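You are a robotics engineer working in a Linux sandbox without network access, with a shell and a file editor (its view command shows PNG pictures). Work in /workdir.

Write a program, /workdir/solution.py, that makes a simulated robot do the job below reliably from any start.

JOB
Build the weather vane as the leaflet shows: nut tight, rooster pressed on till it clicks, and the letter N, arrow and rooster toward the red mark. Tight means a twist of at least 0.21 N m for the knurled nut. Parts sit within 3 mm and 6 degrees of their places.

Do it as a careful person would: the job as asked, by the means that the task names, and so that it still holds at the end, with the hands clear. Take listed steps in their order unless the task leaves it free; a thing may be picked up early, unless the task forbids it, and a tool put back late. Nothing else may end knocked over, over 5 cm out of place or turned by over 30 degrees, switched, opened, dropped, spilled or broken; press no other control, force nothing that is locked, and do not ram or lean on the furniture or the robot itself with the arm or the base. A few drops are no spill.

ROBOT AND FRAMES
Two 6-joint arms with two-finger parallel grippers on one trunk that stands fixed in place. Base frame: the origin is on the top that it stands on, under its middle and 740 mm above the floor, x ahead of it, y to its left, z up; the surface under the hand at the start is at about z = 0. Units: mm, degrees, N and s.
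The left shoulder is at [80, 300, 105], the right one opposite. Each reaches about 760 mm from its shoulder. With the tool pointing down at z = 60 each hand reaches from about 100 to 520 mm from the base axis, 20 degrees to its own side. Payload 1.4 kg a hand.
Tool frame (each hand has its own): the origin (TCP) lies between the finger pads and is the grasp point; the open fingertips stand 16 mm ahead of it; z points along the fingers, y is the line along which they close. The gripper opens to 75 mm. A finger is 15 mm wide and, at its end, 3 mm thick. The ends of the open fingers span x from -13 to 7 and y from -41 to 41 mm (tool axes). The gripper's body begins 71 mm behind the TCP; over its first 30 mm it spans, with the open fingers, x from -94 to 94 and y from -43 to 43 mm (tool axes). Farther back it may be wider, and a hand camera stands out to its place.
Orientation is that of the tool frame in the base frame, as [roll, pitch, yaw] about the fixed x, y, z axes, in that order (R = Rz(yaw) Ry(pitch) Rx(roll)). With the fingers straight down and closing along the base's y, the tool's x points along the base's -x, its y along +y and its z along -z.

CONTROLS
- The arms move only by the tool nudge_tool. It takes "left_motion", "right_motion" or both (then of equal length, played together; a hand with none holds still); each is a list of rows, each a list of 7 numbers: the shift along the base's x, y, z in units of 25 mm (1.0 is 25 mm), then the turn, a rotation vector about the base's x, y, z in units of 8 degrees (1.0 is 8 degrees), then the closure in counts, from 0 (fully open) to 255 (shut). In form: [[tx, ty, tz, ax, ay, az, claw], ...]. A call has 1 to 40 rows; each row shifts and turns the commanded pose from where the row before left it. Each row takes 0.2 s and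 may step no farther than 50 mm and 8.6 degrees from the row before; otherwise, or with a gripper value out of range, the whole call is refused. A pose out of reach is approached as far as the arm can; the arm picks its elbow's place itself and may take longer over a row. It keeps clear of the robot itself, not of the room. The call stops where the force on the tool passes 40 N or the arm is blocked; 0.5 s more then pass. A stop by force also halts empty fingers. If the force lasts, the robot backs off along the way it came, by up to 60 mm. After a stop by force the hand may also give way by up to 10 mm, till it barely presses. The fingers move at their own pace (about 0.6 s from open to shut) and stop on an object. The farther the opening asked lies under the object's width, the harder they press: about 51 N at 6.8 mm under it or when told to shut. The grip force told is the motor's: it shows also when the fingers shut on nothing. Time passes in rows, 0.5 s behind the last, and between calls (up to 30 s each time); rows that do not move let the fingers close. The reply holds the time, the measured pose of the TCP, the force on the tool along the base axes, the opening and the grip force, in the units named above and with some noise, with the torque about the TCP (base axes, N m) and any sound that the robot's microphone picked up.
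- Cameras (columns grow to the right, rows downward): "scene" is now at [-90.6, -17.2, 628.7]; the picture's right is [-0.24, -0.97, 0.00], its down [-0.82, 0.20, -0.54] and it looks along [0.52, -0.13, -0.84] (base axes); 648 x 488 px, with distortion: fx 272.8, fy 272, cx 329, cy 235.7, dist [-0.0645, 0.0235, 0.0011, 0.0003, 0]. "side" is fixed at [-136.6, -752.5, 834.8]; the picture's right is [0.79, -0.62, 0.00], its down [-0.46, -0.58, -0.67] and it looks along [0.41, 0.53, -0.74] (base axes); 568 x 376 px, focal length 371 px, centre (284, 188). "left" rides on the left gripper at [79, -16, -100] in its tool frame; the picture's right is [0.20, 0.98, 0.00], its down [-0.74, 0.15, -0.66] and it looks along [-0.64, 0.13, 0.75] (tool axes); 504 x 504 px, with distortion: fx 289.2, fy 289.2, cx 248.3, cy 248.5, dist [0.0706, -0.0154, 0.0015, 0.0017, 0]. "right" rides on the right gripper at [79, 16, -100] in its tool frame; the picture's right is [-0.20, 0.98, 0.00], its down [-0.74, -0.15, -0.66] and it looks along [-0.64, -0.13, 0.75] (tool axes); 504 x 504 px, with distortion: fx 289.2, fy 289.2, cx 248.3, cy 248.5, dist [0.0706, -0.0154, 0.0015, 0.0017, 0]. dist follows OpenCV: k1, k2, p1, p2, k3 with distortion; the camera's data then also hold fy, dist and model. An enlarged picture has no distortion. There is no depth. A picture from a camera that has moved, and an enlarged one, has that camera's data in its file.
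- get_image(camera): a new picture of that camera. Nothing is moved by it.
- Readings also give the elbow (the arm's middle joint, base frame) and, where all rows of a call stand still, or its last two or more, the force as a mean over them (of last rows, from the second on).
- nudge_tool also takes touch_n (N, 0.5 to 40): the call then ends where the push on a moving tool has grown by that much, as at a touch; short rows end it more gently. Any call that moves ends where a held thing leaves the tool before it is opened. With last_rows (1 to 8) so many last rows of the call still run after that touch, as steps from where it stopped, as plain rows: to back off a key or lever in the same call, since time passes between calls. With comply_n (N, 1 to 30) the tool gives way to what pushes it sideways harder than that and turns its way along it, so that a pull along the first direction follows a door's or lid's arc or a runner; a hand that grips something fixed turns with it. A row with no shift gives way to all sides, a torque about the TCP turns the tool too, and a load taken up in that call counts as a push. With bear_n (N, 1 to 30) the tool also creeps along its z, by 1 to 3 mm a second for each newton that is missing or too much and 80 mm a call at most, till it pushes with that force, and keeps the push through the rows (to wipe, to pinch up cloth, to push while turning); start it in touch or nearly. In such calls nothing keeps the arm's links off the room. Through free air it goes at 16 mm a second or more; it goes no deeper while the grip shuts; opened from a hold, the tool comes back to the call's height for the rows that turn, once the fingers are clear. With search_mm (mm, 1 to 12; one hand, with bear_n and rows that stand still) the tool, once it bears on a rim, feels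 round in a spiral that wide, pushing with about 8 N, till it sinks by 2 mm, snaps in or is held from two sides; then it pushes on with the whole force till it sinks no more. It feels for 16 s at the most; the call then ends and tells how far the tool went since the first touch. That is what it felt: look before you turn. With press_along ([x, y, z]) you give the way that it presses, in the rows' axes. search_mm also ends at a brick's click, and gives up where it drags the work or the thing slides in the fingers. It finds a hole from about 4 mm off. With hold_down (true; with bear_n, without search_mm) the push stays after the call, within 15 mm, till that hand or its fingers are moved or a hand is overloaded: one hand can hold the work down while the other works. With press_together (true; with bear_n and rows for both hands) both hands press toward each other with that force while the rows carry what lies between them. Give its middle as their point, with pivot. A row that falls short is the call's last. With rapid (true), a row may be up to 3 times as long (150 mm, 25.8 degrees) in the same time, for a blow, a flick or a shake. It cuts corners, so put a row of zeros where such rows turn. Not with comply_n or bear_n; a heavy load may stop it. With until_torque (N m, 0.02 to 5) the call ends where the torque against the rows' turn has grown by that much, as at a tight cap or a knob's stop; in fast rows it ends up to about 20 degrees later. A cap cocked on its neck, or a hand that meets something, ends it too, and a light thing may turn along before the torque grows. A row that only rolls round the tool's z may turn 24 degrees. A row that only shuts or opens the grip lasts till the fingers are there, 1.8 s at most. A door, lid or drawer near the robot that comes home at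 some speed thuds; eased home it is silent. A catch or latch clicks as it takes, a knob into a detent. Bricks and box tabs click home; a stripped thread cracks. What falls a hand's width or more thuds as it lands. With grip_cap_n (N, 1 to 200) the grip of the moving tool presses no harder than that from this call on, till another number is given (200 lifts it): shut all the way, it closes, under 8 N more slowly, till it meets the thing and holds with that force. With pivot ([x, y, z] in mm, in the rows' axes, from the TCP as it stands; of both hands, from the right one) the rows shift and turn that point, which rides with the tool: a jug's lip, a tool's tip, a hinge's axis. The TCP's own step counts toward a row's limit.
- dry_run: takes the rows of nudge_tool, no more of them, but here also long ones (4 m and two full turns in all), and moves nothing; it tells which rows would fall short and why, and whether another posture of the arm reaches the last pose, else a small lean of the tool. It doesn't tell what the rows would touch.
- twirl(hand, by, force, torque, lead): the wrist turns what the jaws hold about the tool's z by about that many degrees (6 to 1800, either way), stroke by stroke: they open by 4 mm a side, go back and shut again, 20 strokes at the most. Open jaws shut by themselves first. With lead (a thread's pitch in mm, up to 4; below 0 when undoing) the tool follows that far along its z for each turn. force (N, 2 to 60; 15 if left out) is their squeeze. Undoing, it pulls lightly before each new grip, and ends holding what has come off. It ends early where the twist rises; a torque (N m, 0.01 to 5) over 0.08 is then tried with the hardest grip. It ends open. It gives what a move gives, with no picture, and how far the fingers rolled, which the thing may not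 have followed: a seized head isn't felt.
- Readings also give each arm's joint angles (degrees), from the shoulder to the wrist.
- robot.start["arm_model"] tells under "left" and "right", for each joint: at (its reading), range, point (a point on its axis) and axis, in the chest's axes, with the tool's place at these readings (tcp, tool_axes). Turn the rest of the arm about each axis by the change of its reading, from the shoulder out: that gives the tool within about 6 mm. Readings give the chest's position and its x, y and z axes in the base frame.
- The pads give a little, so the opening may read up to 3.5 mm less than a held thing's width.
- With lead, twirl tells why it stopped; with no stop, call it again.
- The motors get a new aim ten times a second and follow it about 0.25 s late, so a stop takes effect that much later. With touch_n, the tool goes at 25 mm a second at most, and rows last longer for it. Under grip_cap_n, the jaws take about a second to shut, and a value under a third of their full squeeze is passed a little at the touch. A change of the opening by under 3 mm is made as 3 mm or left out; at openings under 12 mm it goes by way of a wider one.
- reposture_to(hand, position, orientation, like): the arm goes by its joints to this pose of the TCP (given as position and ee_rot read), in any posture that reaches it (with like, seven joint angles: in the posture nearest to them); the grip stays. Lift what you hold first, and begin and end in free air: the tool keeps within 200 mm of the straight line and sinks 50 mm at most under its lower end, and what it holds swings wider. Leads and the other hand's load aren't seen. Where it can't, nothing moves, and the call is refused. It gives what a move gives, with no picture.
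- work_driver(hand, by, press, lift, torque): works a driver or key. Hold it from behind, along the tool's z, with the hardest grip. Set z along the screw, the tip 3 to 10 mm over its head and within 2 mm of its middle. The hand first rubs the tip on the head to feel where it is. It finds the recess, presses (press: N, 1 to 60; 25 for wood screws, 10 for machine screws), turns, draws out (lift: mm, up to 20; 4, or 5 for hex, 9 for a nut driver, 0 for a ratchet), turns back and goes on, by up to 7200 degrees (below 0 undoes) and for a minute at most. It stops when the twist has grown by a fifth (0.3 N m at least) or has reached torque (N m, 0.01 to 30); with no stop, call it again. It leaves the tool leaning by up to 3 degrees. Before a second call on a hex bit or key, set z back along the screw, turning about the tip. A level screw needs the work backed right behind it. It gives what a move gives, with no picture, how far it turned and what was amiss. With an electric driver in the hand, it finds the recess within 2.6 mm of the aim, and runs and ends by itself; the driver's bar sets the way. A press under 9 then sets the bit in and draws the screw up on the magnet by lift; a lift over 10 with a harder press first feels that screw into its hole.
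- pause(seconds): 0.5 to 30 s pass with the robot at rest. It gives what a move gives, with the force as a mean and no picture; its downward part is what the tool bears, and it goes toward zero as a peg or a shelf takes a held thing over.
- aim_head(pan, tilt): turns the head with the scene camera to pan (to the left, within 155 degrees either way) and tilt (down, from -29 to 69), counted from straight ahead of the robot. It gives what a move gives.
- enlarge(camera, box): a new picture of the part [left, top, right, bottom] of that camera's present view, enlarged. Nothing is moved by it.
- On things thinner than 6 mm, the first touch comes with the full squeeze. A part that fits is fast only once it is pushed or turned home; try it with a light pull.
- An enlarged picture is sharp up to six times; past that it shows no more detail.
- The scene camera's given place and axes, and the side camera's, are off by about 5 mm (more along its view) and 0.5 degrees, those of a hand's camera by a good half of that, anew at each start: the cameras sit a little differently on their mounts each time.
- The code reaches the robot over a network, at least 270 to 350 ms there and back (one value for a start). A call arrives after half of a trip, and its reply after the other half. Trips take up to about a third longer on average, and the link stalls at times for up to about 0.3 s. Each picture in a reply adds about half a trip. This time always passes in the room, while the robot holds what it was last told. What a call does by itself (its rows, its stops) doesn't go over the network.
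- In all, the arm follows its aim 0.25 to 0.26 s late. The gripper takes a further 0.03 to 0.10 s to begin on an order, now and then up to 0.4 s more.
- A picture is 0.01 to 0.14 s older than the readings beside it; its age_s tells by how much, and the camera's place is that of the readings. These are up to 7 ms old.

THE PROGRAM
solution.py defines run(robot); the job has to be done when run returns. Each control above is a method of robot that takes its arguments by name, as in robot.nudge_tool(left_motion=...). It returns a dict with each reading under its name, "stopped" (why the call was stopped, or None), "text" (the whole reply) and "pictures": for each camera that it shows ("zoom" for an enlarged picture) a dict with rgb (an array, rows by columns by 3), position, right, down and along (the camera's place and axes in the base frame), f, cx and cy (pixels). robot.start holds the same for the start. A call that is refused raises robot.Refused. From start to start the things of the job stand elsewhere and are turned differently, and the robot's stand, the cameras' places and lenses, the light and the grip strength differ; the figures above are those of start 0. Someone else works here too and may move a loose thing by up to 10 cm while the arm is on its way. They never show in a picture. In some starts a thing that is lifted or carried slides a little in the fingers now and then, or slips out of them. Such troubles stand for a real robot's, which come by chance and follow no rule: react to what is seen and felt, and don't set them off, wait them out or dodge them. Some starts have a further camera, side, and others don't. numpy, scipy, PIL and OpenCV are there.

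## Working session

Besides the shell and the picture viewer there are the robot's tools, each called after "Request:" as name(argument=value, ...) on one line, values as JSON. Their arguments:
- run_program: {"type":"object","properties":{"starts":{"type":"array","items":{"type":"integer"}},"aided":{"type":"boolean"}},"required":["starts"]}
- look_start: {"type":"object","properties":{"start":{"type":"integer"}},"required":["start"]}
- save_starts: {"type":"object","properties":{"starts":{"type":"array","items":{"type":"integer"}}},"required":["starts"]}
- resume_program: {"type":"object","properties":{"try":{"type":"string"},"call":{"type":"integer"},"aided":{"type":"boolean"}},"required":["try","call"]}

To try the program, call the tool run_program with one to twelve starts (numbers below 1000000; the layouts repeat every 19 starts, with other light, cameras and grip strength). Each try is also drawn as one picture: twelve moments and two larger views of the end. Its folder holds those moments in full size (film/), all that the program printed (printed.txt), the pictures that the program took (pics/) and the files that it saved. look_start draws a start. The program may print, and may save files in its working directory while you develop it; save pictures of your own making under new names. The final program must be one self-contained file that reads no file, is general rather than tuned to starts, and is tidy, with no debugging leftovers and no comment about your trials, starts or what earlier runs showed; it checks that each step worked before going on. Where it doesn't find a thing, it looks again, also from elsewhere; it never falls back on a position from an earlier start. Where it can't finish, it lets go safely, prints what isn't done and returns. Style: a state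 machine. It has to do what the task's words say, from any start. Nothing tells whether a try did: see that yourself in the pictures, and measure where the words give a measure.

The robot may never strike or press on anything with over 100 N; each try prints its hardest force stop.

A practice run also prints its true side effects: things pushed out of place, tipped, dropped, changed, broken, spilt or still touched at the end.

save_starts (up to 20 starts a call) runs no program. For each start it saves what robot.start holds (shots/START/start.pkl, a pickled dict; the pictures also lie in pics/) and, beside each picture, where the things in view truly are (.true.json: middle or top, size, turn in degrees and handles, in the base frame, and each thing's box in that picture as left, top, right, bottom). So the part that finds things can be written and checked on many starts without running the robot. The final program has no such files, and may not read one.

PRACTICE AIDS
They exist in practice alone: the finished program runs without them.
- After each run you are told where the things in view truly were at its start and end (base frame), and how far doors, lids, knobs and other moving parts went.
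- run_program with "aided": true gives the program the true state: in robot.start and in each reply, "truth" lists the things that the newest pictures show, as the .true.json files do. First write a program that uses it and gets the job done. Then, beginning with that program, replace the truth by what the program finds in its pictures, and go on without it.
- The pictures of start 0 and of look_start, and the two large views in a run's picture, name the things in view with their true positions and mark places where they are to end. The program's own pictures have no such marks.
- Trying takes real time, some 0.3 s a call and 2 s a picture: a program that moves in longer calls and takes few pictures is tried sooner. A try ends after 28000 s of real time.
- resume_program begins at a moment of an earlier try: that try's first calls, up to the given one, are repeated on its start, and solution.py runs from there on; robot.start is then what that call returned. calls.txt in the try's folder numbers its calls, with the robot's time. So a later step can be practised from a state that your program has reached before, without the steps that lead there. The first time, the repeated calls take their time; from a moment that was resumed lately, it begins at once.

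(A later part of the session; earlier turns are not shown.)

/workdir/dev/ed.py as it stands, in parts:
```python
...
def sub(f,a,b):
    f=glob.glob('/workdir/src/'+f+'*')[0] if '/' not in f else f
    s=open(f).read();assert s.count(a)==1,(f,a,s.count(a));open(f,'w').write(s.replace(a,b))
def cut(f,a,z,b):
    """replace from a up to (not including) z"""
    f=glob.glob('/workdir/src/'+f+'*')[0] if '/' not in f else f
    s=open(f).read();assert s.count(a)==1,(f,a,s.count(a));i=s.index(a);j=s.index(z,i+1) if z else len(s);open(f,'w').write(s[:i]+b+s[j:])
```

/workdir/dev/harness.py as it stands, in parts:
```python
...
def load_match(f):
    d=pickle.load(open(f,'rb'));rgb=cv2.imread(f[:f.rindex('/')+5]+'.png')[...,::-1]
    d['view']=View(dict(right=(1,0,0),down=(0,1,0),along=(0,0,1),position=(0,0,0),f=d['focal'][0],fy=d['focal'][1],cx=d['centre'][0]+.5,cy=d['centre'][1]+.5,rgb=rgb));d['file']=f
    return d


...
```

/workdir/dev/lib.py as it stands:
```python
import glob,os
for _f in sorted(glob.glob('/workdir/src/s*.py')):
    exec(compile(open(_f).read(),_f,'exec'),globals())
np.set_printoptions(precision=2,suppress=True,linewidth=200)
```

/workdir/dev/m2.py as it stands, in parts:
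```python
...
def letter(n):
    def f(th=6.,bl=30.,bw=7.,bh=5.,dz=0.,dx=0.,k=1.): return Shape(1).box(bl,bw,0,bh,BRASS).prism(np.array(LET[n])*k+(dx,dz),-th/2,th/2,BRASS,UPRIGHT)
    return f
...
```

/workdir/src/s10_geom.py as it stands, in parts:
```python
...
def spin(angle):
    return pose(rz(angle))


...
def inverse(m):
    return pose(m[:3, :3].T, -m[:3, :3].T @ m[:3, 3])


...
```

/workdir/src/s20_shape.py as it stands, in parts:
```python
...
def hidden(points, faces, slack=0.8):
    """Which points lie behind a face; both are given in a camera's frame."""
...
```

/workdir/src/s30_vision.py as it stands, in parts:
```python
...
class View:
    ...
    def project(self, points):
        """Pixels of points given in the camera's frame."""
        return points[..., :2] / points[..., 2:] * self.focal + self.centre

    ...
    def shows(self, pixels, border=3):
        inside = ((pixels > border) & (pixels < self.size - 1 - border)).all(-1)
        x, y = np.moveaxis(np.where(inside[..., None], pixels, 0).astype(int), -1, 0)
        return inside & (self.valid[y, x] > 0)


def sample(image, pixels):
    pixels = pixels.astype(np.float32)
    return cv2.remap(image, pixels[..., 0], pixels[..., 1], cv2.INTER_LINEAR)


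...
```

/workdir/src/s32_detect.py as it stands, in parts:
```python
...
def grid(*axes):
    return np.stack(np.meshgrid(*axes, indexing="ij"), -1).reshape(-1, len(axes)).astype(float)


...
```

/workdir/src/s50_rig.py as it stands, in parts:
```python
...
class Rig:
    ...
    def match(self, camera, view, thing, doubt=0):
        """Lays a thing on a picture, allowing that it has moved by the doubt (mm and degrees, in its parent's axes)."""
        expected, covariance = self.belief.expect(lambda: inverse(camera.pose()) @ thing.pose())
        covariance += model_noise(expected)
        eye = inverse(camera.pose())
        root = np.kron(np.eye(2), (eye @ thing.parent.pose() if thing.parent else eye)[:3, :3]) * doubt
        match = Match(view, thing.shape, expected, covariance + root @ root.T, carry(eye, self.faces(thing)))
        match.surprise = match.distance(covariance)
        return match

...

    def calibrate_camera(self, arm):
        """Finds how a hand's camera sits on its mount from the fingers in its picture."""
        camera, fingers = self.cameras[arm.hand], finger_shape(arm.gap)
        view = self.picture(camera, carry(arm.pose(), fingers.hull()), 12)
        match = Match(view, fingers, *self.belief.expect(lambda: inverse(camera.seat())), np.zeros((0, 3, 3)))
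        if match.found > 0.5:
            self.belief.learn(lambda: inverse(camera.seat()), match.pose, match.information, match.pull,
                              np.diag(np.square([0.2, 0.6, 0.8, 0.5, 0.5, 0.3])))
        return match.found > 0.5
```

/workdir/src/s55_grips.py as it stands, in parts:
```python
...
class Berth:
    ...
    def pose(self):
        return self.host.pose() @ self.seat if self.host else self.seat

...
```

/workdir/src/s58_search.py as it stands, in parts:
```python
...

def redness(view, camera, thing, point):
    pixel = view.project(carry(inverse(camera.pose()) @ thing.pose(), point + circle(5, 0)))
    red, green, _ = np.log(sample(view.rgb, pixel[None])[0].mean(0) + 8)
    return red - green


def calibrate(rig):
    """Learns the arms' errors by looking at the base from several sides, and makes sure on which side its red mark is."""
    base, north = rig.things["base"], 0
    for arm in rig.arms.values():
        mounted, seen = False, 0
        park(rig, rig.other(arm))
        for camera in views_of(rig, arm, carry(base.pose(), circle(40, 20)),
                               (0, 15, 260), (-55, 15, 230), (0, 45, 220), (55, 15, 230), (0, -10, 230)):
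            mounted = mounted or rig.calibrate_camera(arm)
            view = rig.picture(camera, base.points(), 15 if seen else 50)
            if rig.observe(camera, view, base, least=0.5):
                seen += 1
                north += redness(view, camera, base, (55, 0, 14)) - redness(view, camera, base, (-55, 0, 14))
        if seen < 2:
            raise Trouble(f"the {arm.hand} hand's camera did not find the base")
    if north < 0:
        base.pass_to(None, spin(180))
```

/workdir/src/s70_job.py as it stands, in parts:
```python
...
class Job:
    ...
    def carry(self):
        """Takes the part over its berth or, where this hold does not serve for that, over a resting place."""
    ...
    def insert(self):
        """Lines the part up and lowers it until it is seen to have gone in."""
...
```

```bash
cd /workdir && cat src/s60_skills.py src/s65_turn.py
```

```text
# ---------------------------------------------------------------- picking and placing

SLID = np.array([2.5, 0.5, 2.5, 1.5, 4, 1.5])  # how far a thing may slide between the fingers, in the tool's axes
NUDGED = np.array([4, 4, 0.5, 1, 1, 4])
ASKEW = np.array([1, 1, 4, 3, 3, 5])
SWUNG = np.array([0, 0, 0, 0, 0, 12])
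LOOSE = {"arrow": SWUNG, "holder": NUDGED}
WEIGHTS = {"mast": 2.3}  # N


def borne(rig, host):
    return [thing for thing in rig.things.values() if thing.parent is host]


def around(rig, host, thing, doubt):
    """The doubts with which to look at a thing and, before it, at its host, at what bears that and at what else that bears."""
    others = host.bearers()[-2:] + borne(rig, host) if isinstance(host, Thing) else []
    return {**{other: LOOSE.get(other.name) for other in others if other is not thing}, thing: doubt}


def reach_for(rig, thing, leg):
    """Brings the open fingers round a part, looking on the way, since it may have been moved."""
    arm, tool, camera = leg.arm, leg.hold.tool, rig.cameras[leg.arm.hand]
    thing.pass_to(thing.parent, leg.side)
    planned, in_hand = thing.pose(), isinstance(thing.parent, Arm)

    def look_again():
        if thing not in look(rig, camera, around(rig, thing.parent, thing, SLID if in_hand else NUDGED), thing.points(), 20):
            thing.lost = not in_hand
            raise Trouble(f"the {thing.name} is not where it was")
        if norm(thing.pose()[:3, 3] - planned[:3, 3]) > 15:
            raise Trouble(f"the {thing.name} has moved")

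    rig.travel(arm, planned @ tool @ STANDOFF, leg.hold.opening, stop_short=True)
    if not rig.in_view(camera, thing):
        for _ in views_of(rig, arm, thing.points(), (0, 25, 220)):
            look_again()
        rig.travel(arm, thing.pose() @ tool @ STANDOFF, leg.hold.opening)
    for stages in ((50, 24), (0,)):
        if rig.in_view(camera, thing):
            look_again()
        rig.glide(arm, *[thing.pose() @ tool @ shift(z=-back) for back in stages], mm=12)
    rig.settle(arm, thing.pose() @ tool, 1.4)


def take(rig, thing, leg):
    """Shuts the fingers, which centre and square the part, and lifts it free or has the other hand let go of it."""
    arm, hold = leg.arm, leg.hold
    rig.grip(arm, 0, grip_cap_n=200)
    if abs(arm.gap - hold.width + 1.2) > 3.3:
        rig.grip(arm, hold.opening)
        raise Trouble(f"the fingers missed the {thing.name}")
    parent, anchor = thing.parent, thing.relative()
    if isinstance(parent, Thing):
        rig.unsettle(parent)
    thing.pass_to(arm)
    arm.load, arm.grasp = thing, arm.gap
    squared = 0 if thing.shape.sphere else 1
    rig.belief.loosen(thing.name, (0.7, 3, 0.7, 1 + 2 * squared, 1.5, 1 + 2 * squared), thing.anchor[:3, :3].T)
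    rig.belief.learn(lambda: thing.relative() @ hold.tool, np.eye(4), np.diag([0, 2, 0, 2 * squared, 0, 2 * squared]))
    if isinstance(parent, Arm):
        withdraw(rig, parent, 16, 50)
    elif not draw_up(rig, arm, thing.entry + 16, WEIGHTS.get(thing.name, 0.5)):
        arm.load = None
        thing.put(parent, anchor, ON_TABLE / 4, thing.entry)
        rig.grip(arm, hold.opening)
        raise Trouble(f"the {thing.name} is stuck")


def withdraw(rig, arm, spare=13, back=35):
    """Opens the fingers a little and takes them straight back."""
    arm.load = None
    rig.grip(arm, arm.gap + spare)
    rig.glide(arm, arm.pose() @ shift(z=-back), mm=10)


def draw_up(rig, arm, height, weight):
    """Lifts the held part straight up; the joints' aims lead for its weight, since a sagging wrist wedges it in its slot."""
    start, point = arm.read, arm.load.relative()[:3, 3]
    joints = backward(arm.hand, np.array([shift(z=rise) @ start for rise in np.r_[0, np.arange(0, height, 3), height]]))
    for pull in (weight, weight + 2.5):
        way = [forward(arm.hand, q - give(arm.hand, q, point) * pull) for q in joints]
        rig.play(arm, way[:2] + eased(way[1:], 8, 3))
        if norm(arm.read[:3, 3] - start[:3, 3] - height * UP) < 7.5 + 2 * (pull - weight):
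            return True
        rig.play(arm, eased([way[-1], way[0], start], 8, 3))
    return False


def look_at_load(rig, arm):
    """Finds how the part lies in the fingers, where it may have slid."""
    return any(look(rig, rig.cameras[arm.hand], {arm.load: SLID * wide}, margin=12 * wide) for wide in (1, 3))


def goal_of(leg, rise, aside=(0, 0)):
    """The tool's pose when the held part is this far above its seat."""
    return leg.berth.pose() @ spin(leg.turn) @ shift(*aside, rise) @ leg.berth.rest @ inverse(leg.arm.load.relative())


def offset(leg):
    """Where the held part is, counted from its seat."""
    return carry(inverse(leg.berth.pose() @ spin(leg.turn)), leg.arm.load.pose()[:3, 3]) - leg.berth.rest[:3, 3]


def watch(rig, leg):
    """Sends the other hand to where its camera sees the berth across this hand's line of sight; returns the cameras."""
    arm, berth = leg.arm, leg.berth
    points = carry(berth.pose(), circle(12, berth.mouth()) + np.arange(-2, 6)[:, None] * UP * 3)
    along = bearing_of(points.mean(0) - rig.cameras[arm.hand].pose()[:3, 3])
    options = grid(range(-180, 180, 15), (20, 32, 44, 55, 65), (170, 220, 280, 350, 430))
    costs = 2.5 * np.cos((options[:, 0] - along) * DEG) ** 2 + np.abs(options[:, 1] - 48) / 40 + options[:, 2] / 200
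    low = goal_of(leg, berth.shortfall(leg.hold))
    camera = go_to_see(rig, rig.other(arm), points, options, costs, backward(arm.hand, np.array([low, low @ STANDOFF])))
    return [camera or head_on(rig, points.mean(0)), rig.cameras[arm.hand]]


def head_on(rig, point):
    rig.note(rig.robot.aim_head(pan=float(bearing_of(point - rig.cameras["scene"].pose()[:3, 3])), tilt=45))
    return rig.cameras["scene"]


def inspect(rig, leg, cameras):
    """Looks at the held part together with what it goes on; the mast, where it is hidden, shows by what sits on it."""
    thing, host = leg.arm.load, leg.berth.host
    points = carry(thing.pose(), np.vstack([circle(15, -35), circle(15, 40)]))
    seen, marks = set(), {host, *borne(rig, host)} if leg.berth.threaded() else {host}
    for wide in (1, 3):
        for camera in cameras if wide == 1 else cameras + [head_on(rig, points.mean(0))]:
            seen.update(look(rig, camera, around(rig, host, thing, SLID * wide), points, 20 * wide))
        if thing in seen and seen & marks:
            return
    raise Trouble(f"the {host.name if thing in seen else thing.name} is not to be seen")


def near_side(leg):
    """An offset toward the wrist: the chamfer on that side steers the soft arm, whereas the one beyond would lock it."""
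    wrist = links(leg.arm.hand, leg.arm.true_joints())[2][0]
    return 2.0 * unit(carry(inverse(leg.berth.pose() @ spin(leg.turn)), wrist) - leg.berth.entry * UP)[:2]


def line_up(rig, leg, cameras, rise, aside):
    """Brings the held part down to this height over its seat, step by step, until it is seen to be in line."""
    arm = leg.arm
    for _ in range(6):
        inspect(rig, leg, cameras)
        at, off = offset(leg), difference(goal_of(leg, rise, aside), arm.pose())
        if norm(at[:2] - aside) < 1.2 and abs(at[2] - rise) < 2.5 and norm(off[3:]) < 1.5:
            break
        rig.settle(arm, goal_of(leg, rise + 3 * (norm(at[:2] - aside) > 3), aside), tries=3)


def lower(rig, leg, aside=np.zeros(2)):
    """Takes the part down as far as the hand can go, or until it touches; the offset ends once it is in."""
    rises = np.linspace(offset(leg)[2], leg.berth.shortfall(leg.hold) - 2, 9)[1:]
    shares = np.clip((rises - leg.berth.entry + 12) / 6, 0, 1)
    rig.push(leg.arm, *[goal_of(leg, rise, aside * share) for rise, share in zip(rises, shares)], mm=5, touch_n=15)
    if leg.berth.host:
        rig.unsettle(leg.berth.host)


def lift_clear(rig, arm, berth, above=HOVER):
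    """Lifts the held part straight up if it is in or on the berth."""
    at = arm.load.pose()[:3, 3] - berth.place()[:3, 3]
    if norm(at[:2]) < 25 and at[2] < berth.entry + above - 2:
        rig.glide(arm, *[shift(z=rise) @ arm.pose() for rise in np.linspace(0, berth.entry + above - at[2], 5)], mm=8)


def let_go(rig, leg):
    rig.relax(leg.arm)
    leg.berth.receive(leg.arm.load, leg.turn)
    withdraw(rig, leg.arm)


def confirm(rig, thing, cameras):
    """Whether a part is seen where it has been put: by these cameras, or else from other places."""
    def others():
        yield head_on(rig, thing.pose()[:3, 3])
        for arm in rig.arms.values():
            park(rig, rig.other(arm))
            yield from views_of(rig, arm, thing.points(), (-40, 35, 200), (40, 35, 200))

    doubts = around(rig, thing.parent, thing, ASKEW + LOOSE.get(thing.name, 0) if thing.parent else NUDGED)
    return any(thing in look(rig, camera, doubts, thing.points(), 20, 0.6) for camera in itertools.chain(cameras, others()))


# ---------------------------------------------------------------- tightening the nut

NUT_SEAT, NUT_PITCH = 135.7, 1.25
NUT_HOLDS = holds("nut", heights(9), [0], range(14, 54, 4), [12], 30.7, 14, 30)
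TIGHT = 0.38  # N m beyond the arm's friction


def plan_strokes(rig):
    """The arm, the hold and the ends of the longest arc through which a hand can turn the nut."""
    mast, turns = rig.things["mast"], np.arange(0, 360, 5)
    solids = rig.solids(mast, rig.things["nut"], rig.things["small ball"])
    best, most = None, 0
    for arm, hold in itertools.product(rig.arms.values(), NUT_HOLDS):
        low, high = (about(mast.pose() @ shift(z=z), turns, hold.tool) for z in (NUT_SEAT, NUT_SEAT + 8))
        clear = Space(arm.hand, round(hold.opening), solids).clearance(backward(arm.hand, low))
        good = (np.minimum(arm.room(low), arm.room(high)) > 5) & (clear > 8)
        length = -5
        for k in range(2 * len(turns)):
            length = length + 5 if good[k % len(turns)] else -5
            if length >= 40 and (worth := min(length, 130) - 40 * hold.cost) > most:
                spare = max(length - 110, 0) / 2
                best, most = (arm, hold, 5 * k - spare, 5 * k - length + spare), worth
    if best is None:
        raise Trouble("no hand can turn the nut")
    return best


class Wrench:
    """A hand that turns the nut clockwise, stroke by stroke, from the first angle to the last."""

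    def __init__(self, rig):
        self.rig, self.nut, self.mast = rig, rig.things["nut"], rig.things["mast"]
        self.arm, self.hold, self.first, self.last = plan_strokes(rig)
        self.friction = [0.05]

    def height(self):
        return self.nut.relative()[2, 3]

    def arc(self, *angles):
        return about(self.mast.pose() @ shift(z=self.height()), np.linspace(angles[0], angles[-1], 16), self.hold.tool)

    def angle(self):
        middle = (self.first + self.last) / 2
        return middle + wrap(heading(inverse(self.mast.pose()) @ self.arm.pose() @ inverse(self.hold.tool)) - middle)

    def look(self):
        self.rig.unsettle(self.mast)
        self.nut.put(self.mast, shift(z=self.height()), (0.4, 0.4, 1.5, 1, 1, 1), MAST_TIP - NUT_SEAT)
        doubts = {self.mast: None, self.rig.things["small ball"]: None, self.nut: ASKEW}
        return self.nut in look(self.rig, self.rig.cameras[self.arm.hand], doubts, self.nut.points(), 30)

    def come(self):
        middle = (self.first + self.last) / 2
        park(self.rig, self.rig.other(self.arm))
        self.rig.travel(self.arm, self.arc(middle)[0] @ shift(z=-35), self.hold.opening)
        if not self.look():
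            self.nut.lost = True
            raise Trouble("the nut is not to be seen on the mast")
        self.rig.glide(self.arm, self.arc(middle)[0], mm=10)

    def open_at(self, angle):
        self.rig.grip(self.arm, self.hold.opening)
        self.rig.glide(self.arm, *self.arc(self.angle(), angle), mm=30, degrees=8)

    def shut(self, force):
        self.rig.grip(self.arm, 0, grip_cap_n=force)
        if abs(self.arm.gap - self.hold.width + 1) > 4:
            self.rig.grip(self.arm, self.hold.opening)
            raise Trouble("the fingers missed the nut")

    def stroke(self, sink):
        """One light stroke that bears down a little; tells whether the nut resisted."""
        self.shut(30)
        poses = [shift(z=-sink * min(k / 5, 1)) @ where for k, where in enumerate(self.arc(self.first, self.last))]
        stopped = self.rig.push(self.arm, *poses, degrees=7, until_torque=0.15)["stopped"]
        self.nut.anchor = shift(z=NUT_PITCH * (self.angle() - self.first) / 360) @ self.nut.anchor
        if not stopped:
            self.friction.append(self.arm.torque[2])
        return bool(stopped)

    def pull(self):
        """Turns on in small steps with the hardest grip; returns the greatest twist that the nut took."""
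        self.rig.settle(self.arm, self.arc(self.first)[0], 1)
        self.shut(200)
        friction, most = max(np.median(self.friction), 0), 0
        for angle in np.arange(self.first - 3, self.last, -3):
            self.rig.play(self.arm, [self.arm.reading_for(self.arc(angle)[0])] * 3)
            most = max(most, self.arm.torque[2] - friction)
            if most > TIGHT or self.arm.torque[2] - friction < most - 0.12:
                break
        self.rig.relax(self.arm)
        return most

    def leave(self):
        self.open_at((self.first + self.last) / 2)
        self.rig.glide(self.arm, self.arm.pose() @ shift(z=-35), mm=10)


def tighten(rig):
    wrench, pulls = Wrench(rig), []
    wrench.come()
    resisted, turned = False, 0
    while turned < 12 * 360:
        wrench.open_at(wrench.first)
        if resisted or turned % 500 < wrench.first - wrench.last:
            wrench.look()
        if resisted and wrench.height() < NUT_SEAT + 1.8:
            pulls.append(wrench.pull())
            if pulls[-1] > TIGHT or len(pulls) > 2 and max(pulls) > 0.27:
                return wrench.leave()
        else:
            resisted = wrench.stroke(2.5 if wrench.height() > PARTS["nut"].seat[2, 3] - 1 else 0.8)
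        turned += wrench.first - wrench.last
    wrench.leave()
    raise Trouble("the nut does not come tight")


# ---------------------------------------------------------------- pressing the rooster on and turning the arrow

def press(rig, arm):
    """Presses the held part straight down, ever harder, until it clicks; the joints' aims lead so that it stays upright."""
    start, force = backward(arm.hand, arm.aim), 0
    lead = give(arm.hand, start, arm.load.relative()[:3, 3])
    while not rig.clicked and force < 30 and joint_room(arm.hand, start + lead * force) > -3:
        rig.play(arm, [forward(arm.hand, start + lead * (force + more)) for more in (0.75, 1.5, 1.5, 1.5)])
        force += 1.5


@functools.lru_cache
def prods(way):
    """Tool poses, in the arrow's frame, at which the shut fingertips touch one of its fins to turn it this way (1 or -1)."""
    solids = SHAPES["arrow"].solids + [solid.at(PARTS["rooster"].seat) for solid in SHAPES["rooster"].solids]
    balls, found = hand_balls("right", 0), []
    for x, slant, tilt in grid((-88, 102), range(-90, 91, 30), (25, 35, 45, 57, 70)):
        tool = tool_pose((x, 0, 21), 90 * way * np.sign(x) + slant, tilt) @ shift(z=-14)
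        tools = about(np.eye(4), -way * np.arange(0, 12, 0.2), tool)
        centres = place_balls(tools[:, :3, 3], tools[:, :3, :3], balls)[..., :3]
        apart = np.min([solid.distance(centres) for solid in solids], 0) - balls[:, 3]
        touch = np.argmax(apart.min(1) > 0)
        if touch and apart[touch, balls[:, 2] < -40].min() > 6:
            found.append(tools[touch])
    return np.array(found)


def plan_swing(rig, angle):
    """The arm and the tool poses of the push that turns the arrow farthest toward this angle."""
    arrow, way = rig.things["arrow"], np.sign(angle)
    turning = [thing for thing in rig.things.values() if arrow in thing.bearers()]
    angles = np.r_[-12 * way, -6 * way, np.linspace(0, angle, int(abs(angle) / 6) + 2)]
    where, still = arrow.pose(), rig.solids(*turning)
    rooms = [still + [solid.at(where @ spin(turn) @ inverse(where)) for thing in turning for solid in thing.solids()]
             for turn in angles[2:]]
    poses = about(where, angles, prods(way)[:, None])
    best, most = (None, None), 0
    for arm in rig.arms.values():
        slack = np.minimum.accumulate(arm.room(poses), 1)[:, 2:]
        bounds = np.where(slack > 4, np.abs(angles[2:]) + np.minimum(slack, 20), 0)
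        for k in np.argsort(-bounds.max(1)):
            if bounds[k].max() <= most:
                break
            joints, clear = backward(arm.hand, poses[k]), np.inf
            for n in np.flatnonzero(bounds[k]):
                clear = min(clear, Space(arm.hand, 0, still).clearance(joints[n + 2])[0],
                            3 * Space(arm.hand, 0, rooms[n]).clearance(joints[n])[0])
                if clear < 12:
                    break
                if n and (worth := bounds[k, n] - max(30 - clear, 0)) > most:
                    best, most = (arm, poses[k, :n + 3]), worth
    return best


def arrow_heading(rig):
    return heading(inverse(rig.things["base"].pose()) @ rig.things["arrow"].pose())


def swing(rig, wanted, slack):
    """Turns the arrow on its pin until its heading on the base is the wanted one."""
    arrow = rig.things["arrow"]
    for _ in range(10):
        off = wrap(wanted - arrow_heading(rig))
        if abs(off) < slack:
            return
        arm, poses = plan_swing(rig, off)
        if arm is None:
            arm, poses = plan_swing(rig, off - 360 * np.sign(off))
        if arm is None:
            raise Trouble("no hand reaches the arrow")
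        park(rig, rig.other(arm))
        tools = inverse(arrow.pose()) @ poses
        rig.travel(arm, poses[0], 0)
        look(rig, rig.cameras[arm.hand], around(rig, arrow.parent, arrow, SWUNG), arrow.points())
        before = arrow.pose()
        rig.settle(arm, before @ tools[1], 1)
        rig.push(arm, *before @ tools[2:], mm=6, degrees=3.5)
        turned = heading(inverse(before) @ arm.pose() @ inverse(tools[2]))
        arrow.put(arrow.parent, arrow.relative() @ spin(turned), (0.5, 0.5, 0.3, 1, 1, 4), arrow.entry)
        rig.unsettle(arrow.parent)
        rig.glide(arm, about(arrow.pose(), [-10 * np.sign(turned)], inverse(arrow.pose()) @ arm.pose())[0], mm=10)
        if not confirm(rig, arrow, [rig.cameras[arm.hand]]):
            raise Trouble("the arrow is not to be seen on the mast")
    raise Trouble("the arrow does not stay at its heading")
```

```bash
cd /workdir && cat src/s70_job.py; cat dev/harness.py; cat dev/mk.sh kl.sh
```

```text
# ---------------------------------------------------------------- the job

DITHER = np.array([(0, 0), (0, 0), (1.5, 0), (-1.5, 0), (0, 1.5), (0, -1.5)])
MOST_TRIES = 14  # for one step of the leaflet; then the part is put away


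class Job:
    """The state machine: each state does one step, checks it, and returns the next state."""

    def __init__(self, robot):
        self.rig, self.todo = Rig(robot), list(PARTS.values())
        self.home = self.survey  # where to go on after a setback
        self.tries, self.shunned, self.hitches = 0, [], 0
        self.leg = self.origin = self.cameras = self.spot = None
        for name, slot in SLOTS.items():
            self.rig.things[name].put(self.rig.things["holder"], slot, IN_SLOT, PARTS[name].entry)

    def run(self, state):
        while state:
            try:
                state = state()
            except (Trouble, self.rig.robot.Refused) as trouble:
                print(f"{state.__name__}: {trouble}")
                self.tries += 1
                state = None if state in (self.give_up, self.finish) else self.recover

    @property
    def part(self):
        return self.todo[0]

    @property
    def thing(self):
        return self.rig.things[self.part.name]

    def goal(self):
        """The part's place; the arrow may go on at any heading."""
        part = self.part
        turns = {turn: abs(wrap(turn)) / 180 for turn in ANY_TURN} if part.name == "arrow" else dict.fromkeys(part.same, 0)
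        return Berth(self.rig.things[part.host], part.seat, part.entry, turns, True)

    def way(self):
        return Way(self.rig, self.part, self.shunned)

    def seated(self):
        off = inverse(self.part.seat) @ self.thing.relative()
        return (self.thing.parent is self.rig.things[self.part.host] and norm(off[:2, 3]) < 3 and lean(off) < 6
                and off[2, 3] < (6 if self.part.name == "nut" else 3) and (self.rig.clicked or self.part.name != "rooster"))

    def wake(self):
        for arm in self.rig.arms.values():
            at = arm.pose()[:3, 3]
            self.rig.glide(arm, tool_pose(at + 20 * UP), tool_pose((at[0] - 20, at[1], 270), 0, 35))
        return self.survey

    def survey(self):
        search(self.rig, [self.rig.things[name] for name in PATTERNS])
        calibrate(self.rig)
        self.home = self.choose
        return self.choose

    def choose(self):
        """Decides what the part at hand needs next."""
        if self.tries > MOST_TRIES:
            return self.give_up
        if not self.thing.known():
            return self.find
        if self.seated():
            return {"nut": self.tighten, "rooster": self.point}.get(self.part.name, self.next_step)
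        self.tries += 1
        if self.part.name == "rooster" and not isinstance(self.thing.parent, Arm):
            return self.offer_arrow
        return self.pick

    def find(self):
        """Looks for a lost part in the berths near where it was lost, and then all over the table."""
        rig, thing, holder = self.rig, self.thing, self.rig.things["holder"]
        cameras = [rig.cameras[self.leg.arm.hand]]
        berths = [(berth, turn) for berth, turn in ((self.leg.berth, self.leg.turn), (self.origin, 0))
                  if berth and berth.host and norm((berth.pose()[:3, 3] - self.spot)[:2]) < 30]
        if thing.parent is holder:
            holder.lost = True
            search(rig, [holder], cameras)
        for berth, turn in berths:
            berth.receive(thing, turn)
            if confirm(rig, thing, []):
                return self.choose
        thing.forget()
        hunt(rig, self.part, self.spot, cameras)
        return self.choose

    def offer_arrow(self):
        """Turns the arrow to where the rooster can best be brought to it."""
        arrow, least, best = self.rig.things["arrow"], np.inf, 0
        anchor = arrow.anchor
        for turn in sorted(range(-180, 180, 15), key=abs):
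            arrow.anchor, effort = anchor @ spin(turn), (turn != 0) * 0.5 + abs(turn) / 200
            if (cost := self.way().first_leg(self.goal(), least - effort).cost + effort) < least:
                least, best = cost, turn
        arrow.anchor = anchor
        swing(self.rig, arrow_heading(self.rig) + best, 3.5)
        return self.pick

    def pick(self):
        self.leg = self.way().next_leg(self.goal())
        rig, thing, other = self.rig, self.thing, self.rig.other(self.leg.arm)
        self.spot = thing.pose()[:3, 3]
        self.origin = None if other.load else Berth(thing.parent, thing.relative(), thing.entry, {0: 0})
        if not other.load:
            park(rig, other)
        reach_for(rig, thing, self.leg)
        take(rig, thing, self.leg)
        self.hitches = 0
        return self.carry

    def carry(self):
        """Takes the part over its berth or, where this hold does not serve for that, over a resting place."""
        rig, arm = self.rig, self.leg.arm
        wanted = [self.leg.berth] if self.hitches < 2 and self.tries <= MOST_TRIES else []
        look_at_load(rig, arm)
        self.leg = plan_placing(rig, self.leg, itertools.chain(wanted, resting_places(rig, self.part, True)))
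        park(rig, rig.other(arm))
        rig.travel(arm, goal_of(self.leg, self.leg.berth.entry + HOVER))
        if self.leg.berth.aloft:
            return self.choose
        self.cameras = watch(rig, self.leg) if self.leg.berth.host else [rig.cameras[arm.hand]]
        return self.insert if self.leg.berth.host else self.set_down

    def set_down(self):
        look_at_load(self.rig, self.leg.arm)
        self.rig.settle(self.leg.arm, goal_of(self.leg, 6))
        lower(self.rig, self.leg)
        return self.release

    def insert(self):
        """Lines the part up and lowers it until it is seen to have gone in."""
        rig, leg, berth = self.rig, self.leg, self.leg.berth
        rig.clicked = False
        for aside in near_side(leg) + DITHER:
            line_up(rig, leg, self.cameras, berth.entry + 4, aside)
            lower(rig, leg, aside)
            inspect(rig, leg, self.cameras)
            if rig.clicked or norm(offset(leg)[:2]) < 3.5 and offset(leg)[2] < berth.deep_enough(leg.hold):
                return self.click if berth.final and self.part.name == "rooster" else self.release
            rig.relax(leg.arm)
            lift_clear(rig, leg.arm, berth, 7)
        raise Trouble(f"the {self.part.name} does not go in")

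    def click(self):
        press(self.rig, self.leg.arm)
        if not self.rig.clicked:
            raise Trouble("the rooster did not click")
        return self.release

    def release(self):
        self.spot = self.thing.pose()[:3, 3]
        let_go(self.rig, self.leg)
        return self.check

    def check(self):
        if not confirm(self.rig, self.thing, self.cameras):
            self.thing.forget()
            raise Trouble(f"the {self.thing.name} is not where it was put")
        return self.choose

    def tighten(self):
        tighten(self.rig)
        return self.next_step

    def point(self):
        """Turns the arrow to the red mark, and makes sure that it stays there when the hands have left."""
        swing(self.rig, 0, 1.8)
        self.finish()
        if not confirm(self.rig, self.rig.things["arrow"], []) or abs(arrow_heading(self.rig)) > 3.2:
            raise Trouble("the arrow does not point to the red mark")
        return self.next_step

    def next_step(self):
        self.todo.pop(0)
        self.tries, self.shunned = 0, []
        return self.choose if self.todo else self.finish

    def finish(self):
        for arm in self.rig.arms.values():
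            park(self.rig, arm)

    def recover(self):
        """Gets the arms out of any push, and goes on with what they still hold."""
        if self.tries > MOST_TRIES + 4:
            return self.give_up
        for arm in self.rig.arms.values():
            if arm.load and not arm.holding():
                self.spot = arm.load.pose()[:3, 3]
                arm.load.forget()
                arm.load = None
            self.rig.relax(arm)
        if not self.leg:
            return self.home
        self.shunned.append(self.leg)
        self.hitches += 1
        if not self.leg.arm.load:
            return self.home
        if self.rig.clicked and self.part.name == "rooster":
            return self.release
        for berth in filter(None, (self.origin, self.leg.berth)):
            lift_clear(self.rig, self.leg.arm, berth)
        return self.carry

    def give_up(self):
        """Says what remains to be done; a part that could not be put away is lowered until it touches, and let go."""
        print("Not done:", ", ".join(part.name for part in self.todo))
        for arm in self.rig.arms.values():
            if arm.load:
                self.rig.glide(arm, shift(z=-arm.load.points()[:, 2].min()) @ arm.pose(), mm=5, touch_n=10)
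                self.rig.relax(arm)
                withdraw(self.rig, arm)
        return self.finish


def run(robot):
    job = Job(robot)
    job.run(job.wake)
"""Logging, overlays and checkpoints for practice runs."""
from sim2 import *
import lib,sys,os,re
class Proxy:
    def __init__(s,robot,n=0): s.r=robot;s.n=n;s.start=robot.start;s.Refused=robot.Refused;s.last=None;s.verbose=False;s.truth={}
    def __getattr__(s,name):
        def call(**kw):
            r=getattr(s.r,name)(**kw);s.n+=1
            for t in r.get('truth') or []: s.truth[TN.get(t['name'],t['name'])]=t
            if name=='nudge_tool':
                s.last=r;h='left' if 'left_motion' in kw else 'right';rows=np.array(kw[h+'_motion']);opt={k:v for k,v in kw.items() if 'motion' not in k}
                extra=r['text'].split('\n')
                extra=' | '.join(l for l in extra if not l.startswith(('left_','right_','t:','chest','head')) and 'joints allow' not in l)
                LOG('#%d t%.1f %s n%d d%s c%d %s -> p%s F%s M%s gap%.1f/%.0f %s'%(s.n,r['t'],h[0],len(rows),np.round(rows[:,:6].sum(0)*[25,25,25,8,8,8],1),rows[-1,6],opt or '',r[h+'_position'],r.get(h+'_mean force') or r[h+'_contact_force'],r[h+'_torque'],r[h+'_finger_gap'],r[h+'_finger_force'],extra))
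            return r
        return call
def LOG(*a):
    with open('log.txt','a') as f: print(re.sub(' +',' ',' '.join(map(str,a))),file=f)
def overlay(view,shape,where,faces,col,im,k=1):
    e=Edges(view,shape,where,faces,1500)
    for u in e.pixels:
        u=(u+0.5)*k-0.5;cv2.circle(im,(int(u[0]*16),int(u[1]*16)),7,col,-1,cv2.LINE_AA,4)
_M=lib.Match.__init__
CUR={'robot':None}
def _match(self,view,shape,expected,covariance,faces,*a,**k):
    t0=time.process_time();_M(self,view,shape,expected,covariance,faces,*a,**k)
    if CUR['robot'] is None: return
    name=next((n for n,s in SHAPES.items() if s is shape),'other');n=CUR['robot'].n
    if not hasattr(view,'im'): view.im=(255*(view.rgb[...,::-1]/255.)**0.75).astype(np.uint8)
    overlay(view,shape,self.pose,faces,(0,255,0) if self.found>0.55 else (0,0,255),view.im)
    os.makedirs('ov',exist_ok=True);cv2.imwrite('ov/%04d.jpg'%n,view.im,[1,90])
    if self.count:
        os.makedirs('m',exist_ok=True)
        if not os.path.exists('m/%04d.png'%n): cv2.imwrite('m/%04d.png'%n,view.rgb[...,::-1])
        near=faces[(faces[...,2].min(1)<expected[2,3]+150)].astype(np.float32)
        pickle.dump(dict(focal=view.focal,centre=view.centre,name=name,expected=expected,covariance=covariance,faces=near,pose=self.pose,found=self.found),open('m/%04d_%s.pkl'%(n,name),'wb'))
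    if self.count: LOG('   @%d %-10s found %.2f n%d off%s sd%s cpu%.1f'%(n,name,self.found,self.count,np.round(difference(self.pose,expected),1),np.round(np.sqrt(np.diag(covariance)),1),time.process_time()-t0))
lib.Match.__init__=_match
def begin(robot,n=0):
    p=CUR['robot']=Proxy(robot,n);return p
def checkpoint(rig,tag,**more):
    r=rig.robot;rig.robot=None
    pickle.dump((rig,r.n,more),open('ck_%s.pkl'%tag.replace(' ','_'),'wb'));rig.robot=r;LOG('== checkpoint',tag,'call',r.n);print('ck',tag,r.n,end='; ')
def restore(robot,path):
    rig,n,more=pickle.load(open(path,'rb'));rig.robot=begin(robot,n)
    for t in rig.things.values():
        t.shape=SHAPES[t.name]
        if not hasattr(t,'entry'): t.entry=PART[t.name].entry if t.parent else 0
    for a in rig.arms.values():
        if not hasattr(a,'aim'): a.aim=a.read
    return rig,more
def which_start():
    return int(os.path.basename(os.getcwd()).split('start')[1].split('_')[0])

def load_match(f):
    d=pickle.load(open(f,'rb'));rgb=cv2.imread(f[:f.rindex('/')+5]+'.png')[...,::-1]
    d['view']=View(dict(right=(1,0,0),down=(0,1,0),along=(0,0,1),position=(0,0,0),f=d['focal'][0],fy=d['focal'][1],cx=d['centre'][0]+.5,cy=d['centre'][1]+.5,rgb=rgb));d['file']=f
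    return d


STATES='wake survey choose find offer_arrow pick carry set_down insert click release check tighten point finish recover give_up inspect_all hand_over'.split()
def _wrap(name):
    f=getattr(lib.Job,name)
    @functools.wraps(f)
    def g(self):
        r=self.rig.robot;part=self.todo[0].name if self.todo else '-'
        LOG('== %s %s call %d t%.0f real%.0f'%(name,part,r.n,r.last['t'] if r.last else 0,time.time()-T0))
        if name in('choose','tighten','point','recover','insert','finish'):
            self.rig.robot=None;pickle.dump((self,name,r.n),open('ck_%04d_%s_%s.pkl'%(r.n,name,part.replace(' ','')),'wb'));self.rig.robot=r
        try: nxt=f(self)
        except Exception as e:
            LOG('!! TROUBLE',name,part,'call',r.n,repr(e));raise
        if name=='check': LOG('SEAT',part,difference(self.rig.things[part].relative(),self.leg.berth.seat))
        return nxt
    setattr(lib.Job,name,g)
T0=time.time()
lib.MOST_TRIES=6
for _n in STATES:
    if hasattr(lib.Job,_n): _wrap(_n)
def _log_fn(name,after):
    f=getattr(lib,name)
    def g(*a,**k):
        v=f(*a,**k);after(v,*a,**k);return v
    setattr(lib,name,g)
_log_fn('inspect',lambda v,rig,leg,c:LOG('OFF',leg.arm.load.name,difference(inverse(leg.berth.pose()@spin(leg.turn))@leg.arm.load.pose(),np.eye(4)),'grip',difference(leg.arm.load.relative()@leg.hold.tool,np.eye(4))))
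def _plan(l): LOG('PLAN',l.hold.name,l.arm.hand,'tilt',tilt_of(l.hold),'w',l.hold.width,'cost %.1f'%l.cost,'turn',l.turn,'->',l.berth.host and l.berth.host.name,'final' if l.berth.final else 'aloft' if l.berth.aloft else 'rest',l.berth.place()[:3,3].round())
_log_fn('reach_for',lambda *a:None)
_rf=lib.reach_for
def _reach(rig,thing,leg): _plan(leg);return _rf(rig,thing,leg)
lib.reach_for=_reach
_log_fn('plan_placing',lambda v,*a:_plan(v))
_log_fn('lay',lambda v,rig,cam,part,spot:LOG('HUNT lay',cam.name,'call',rig.robot.n,spot.round(),'%.2f'%v[0],*(() if v[1] is None else (v[1][:3,3].round(),'up',v[1][2,:3],'yaw %.0f'%heading(v[1])))))
_log_fn('make_sure',lambda v,rig,part,w:LOG('HUNT sure',v,rig.things[part.name].pose()[:3,3].round(1),'up',rig.things[part.name].pose()[2,:3],'low %.1f'%rig.things[part.name].points()[:,2].min()))
_log_fn('look_at_load',lambda v,rig,arm:LOG('LOAD',v,rig.belief[arm.load.name]))
_log_fn('plan_strokes',lambda v,rig:LOG('PLAN strokes',v[0].hand,tilt_of(v[1]),v[2:]))
_log_fn('arrow_heading',lambda v,rig:LOG('HEADING %.1f'%v))
def _wl(name):
    f=getattr(lib.Wrench,name)
    def g(s,*a):
        v=f(s,*a);LOG('NUT',name,v,s.nut.relative()[:3,3],'Mz %.2f'%s.arm.torque[2]);return v
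    setattr(lib.Wrench,name,g)
_wl('look');_wl('pull')
def devrun(robot,ck=None,only=None):
    if ck:
        job,name,n=pickle.load(open(ck,'rb'));job.rig.robot=begin(robot,n)
        for t in job.rig.things.values(): t.shape=SHAPES[t.name]
        job.todo=[PARTS[p.name] for p in job.todo]
        for k,v in dict(tries=0,shunned=[],hitches=0,spot=None).items():
            if not hasattr(job,k): setattr(job,k,v)
        if not hasattr(job.rig,'clicked'): job.rig.clicked=False
        job.home=job.choose
    else: job,name=lib.Job(begin(robot)),'wake'
    if only: job.todo=[PARTS[n] for n in only]
    try: job.run(getattr(job,name))
    except Exception:
        import traceback;print(traceback.format_exc()[-1500:]);LOG(traceback.format_exc())
    print('calls',job.rig.robot.n,'real %d'%(time.time()-T0))
#!/bin/bash
# mk.sh [checkpoint path] : writes the dev stub
if [ -z "$1" ]; then cp /workdir/dev/sol_dev.py /workdir/solution.py; else
cat > /workdir/solution.py <<EOT
import sys;sys.path.insert(0,'/workdir/dev')
from harness import *
def run(robot):
    devrun(robot,'$(realpath $1)')
EOT
fi
#!/bin/bash
# usage: kl.sh RUN [from-call [to-call]] : log lines; without a range only the key lines
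L=/workdir/runs/$1/log.txt
if [ -z "$2" ]; then grep -E '^(==|!!|PLAN|SEAT|NUT|HEADING|HUNT|DROP)' $L | grep -vE '^== (release|check|carry|choose|insert)' | cut -c1-150
else awk -v a=$2 -v b=${3:-99999} '{ if ($1 ~ /^[#@][0-9]+$/) n=substr($1,2)+0; if (n>=a && n<=b) print }' $L | cut -c1-${4:-210}; fi
```

```bash
cd /workdir/dev && cat ed.py && cat sol_dev.py && cat ../solution.py && ls && cat refit.py | head -60
```

```text
import glob
def sub(f,a,b):
    f=glob.glob('/workdir/src/'+f+'*')[0] if '/' not in f else f
    s=open(f).read();assert s.count(a)==1,(f,a,s.count(a));open(f,'w').write(s.replace(a,b))
def cut(f,a,z,b):
    """replace from a up to (not including) z"""
    f=glob.glob('/workdir/src/'+f+'*')[0] if '/' not in f else f
    s=open(f).read();assert s.count(a)==1,(f,a,s.count(a));i=s.index(a);j=s.index(z,i+1) if z else len(s);open(f,'w').write(s[:i]+b+s[j:])
import sys;sys.path.insert(0,'/workdir/dev')
from harness import *
def run(robot):
    devrun(robot)
import sys;sys.path.insert(0,'/workdir/dev')
from harness import *
def run(robot):
    devrun(robot,only=['mast','arrow','rooster'])
__pycache__
bp.py
c1.py
c2.py
c3.py
cal15.py
d1.py
devrob.py
dv.py
e1.py
ed.py
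f1.py
f2.py
f3.py
f4.py
f5.py
f6.py
h1.py
h2.py
harness.py
kin.py
lib.py
lint.py
m1.py
m2.py
mk.sh
mv.py
oldfit.py
p1.py
p2.py
p3.py
p4.py
q1.py
q2.py
q3.py
q4.py
r1.py
r2.py
r3.py
refit.py
sim.py
sim2.py
sol_dev.py
t1.py
t2.py
t3.py
t4.py
t5.py
t6.py
t7.py
from harness import *
from dv import dimfit,draw,fitto,mont
def dumps(name,runs,least=0.3,most=24,pick=None):
    fs=[f for r in runs for f in sorted(glob.glob(f'../runs/{r}*/m/*_{name}.pkl'))]
    if pick: fs=[f for f in fs if int(os.path.basename(f)[:4]) in pick]
    obs=[]
    for f in fs[::max(1,len(fs)//most)]:
        d=load_match(f)
        if d['found']<least: continue
        F=Shape();F.faces=d['faces'].astype(float);obs.append([d['view'],d['pose'],[(F,np.eye(4))],(3,3,3,1,1,1)])
    return obs
def show(make,p,obs,idx,k=2,w=500,cols=3):
    mont([fitto(draw(obs[i][0],[(make(**p),obs[i][1])],obs[i][2],k,crop=40),w) for i in idx],'../v/a.png',cols)
```

```bash
cd /workdir/dev && cat > /tmp/e.py <<'EOF'
import sys;sys.path.insert(0,'/workdir/dev')
from ed import *
cut('s58','def redness','def calibrate','''def redness(view, eye, faces, base):
    """How red a picture is where the mark of a base with this pose would be, beside its white letter."""
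    points = carry(eye @ base, grid((44, 46), (-14, -12, 12, 14), 14).tolist() + [(x, 0, 14) for x in (70, 72, 74)])
    points = points[view.shows(view.project(points)) & ~hidden(points, faces)]
    if len(points) < 3:
        return np.nan
    red, green, blue = np.log(sample(view.rgb, view.project(points)[None])[0] + 8.0).T
    return np.median(red - 2 * green + blue)


''')
sub('s58','''                north += redness(view, camera, base, (55, 0, 14)) - redness(view, camera, base, (-55, 0, 14))
''','''                eye = inverse(camera.pose())
                here, there = (redness(view, eye, carry(eye, rig.faces()), base.pose() @ spin(turn)) for turn in (0, 180))
                north += np.nan_to_num(here - there)
''')
EOF
python3 /tmp/e.py && cat > u1.py <<'EOF'
from harness import *
import glob
for r in sorted(glob.glob('../runs/02[0-6]*')):
    out=[]
    for f in sorted(glob.glob(r+'/m/00[0-6]*_base.pkl'))[:12]:
        d=load_match(f)
        if d['found']<0.5: continue
        faces=np.vstack([d['faces'],carry(d['pose'],SHAPES['base'].faces)])
        out.append('%.2f/%.2f'%tuple(redness(d['view'],np.eye(4),faces,d['pose']@spin(t)) for t in (0,180)))
    print(r[8:],' '.join(out))
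EOF
python3 u1.py
```

```text
020_start19 0.84/-0.03
020_start20 0.79/-0.08
020_start21 0.81/-0.03
020_start22 0.73/-0.05
021_start4 0.82/-0.13 0.85/-0.07 0.85/-0.09 0.71/-0.07 0.83/-0.08 0.85/-0.08 0.66/-0.10 nan/-0.11 nan/-0.08 0.64/-0.10
021_start9 0.81/0.01 0.80/-0.02 0.78/-0.02 0.58/-0.01 0.81/-0.01 0.80/-0.02 0.75/-0.03 0.64/-0.02 0.71/-0.03 0.78/-0.04 0.70/-0.02
022_start4 
023_start4 0.80/-0.12 0.84/-0.08 0.83/-0.08 0.71/-0.08 0.84/-0.07 0.87/-0.09 0.65/-0.10 nan/-0.11 nan/-0.09 0.65/-0.09
023_start9 0.81/0.01 0.81/-0.02 0.79/-0.02 0.58/-0.01 0.79/-0.02 0.78/-0.02 0.71/-0.01 0.65/-0.02 0.70/-0.02 0.77/-0.04 0.75/-0.04 nan/nan
024_start4 0.79/-0.13 0.83/-0.08 0.82/-0.09 0.71/-0.07 0.84/-0.08 0.85/-0.08 0.67/-0.09 nan/-0.09 nan/-0.08 0.66/-0.09
024_start9 0.81/0.01 0.80/-0.02 0.79/-0.01 0.61/-0.01 0.81/-0.02 0.80/-0.02 0.74/-0.03 0.65/-0.01 0.70/-0.03 0.77/-0.04 0.76/-0.04 nan/nan
025_start15 0.73/-0.07 0.79/-0.07 0.76/-0.05 0.70/-0.04 0.81/-0.05 0.81/-0.06 0.68/-0.09 0.64/-0.09 0.51/-0.09 0.75/-0.09 0.70/-0.09 nan/nan
025_start5 0.81/-0.01 0.82/-0.03 0.73/-0.02 0.77/-0.03 0.81/-0.03 0.81/-0.02 0.69/-0.02 0.57/-0.02 0.63/-0.03 0.68/-0.03 0.67/-0.03 nan/nan
026_start15 0.73/-0.08 0.80/-0.06 0.75/-0.06 0.67/-0.04 0.81/-0.08 0.80/-0.06 0.69/-0.09 0.63/-0.08 0.50/-0.09 0.74/-0.09 0.71/-0.10 nan/nan
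026_start5 0.81/-0.01 0.83/-0.03 0.76/-0.02 0.74/-0.03 0.82/-0.03 0.78/-0.00 0.68/-0.02 0.57/-0.02 0.64/-0.03 0.65/-0.03 0.66/-0.03 nan/nan
```

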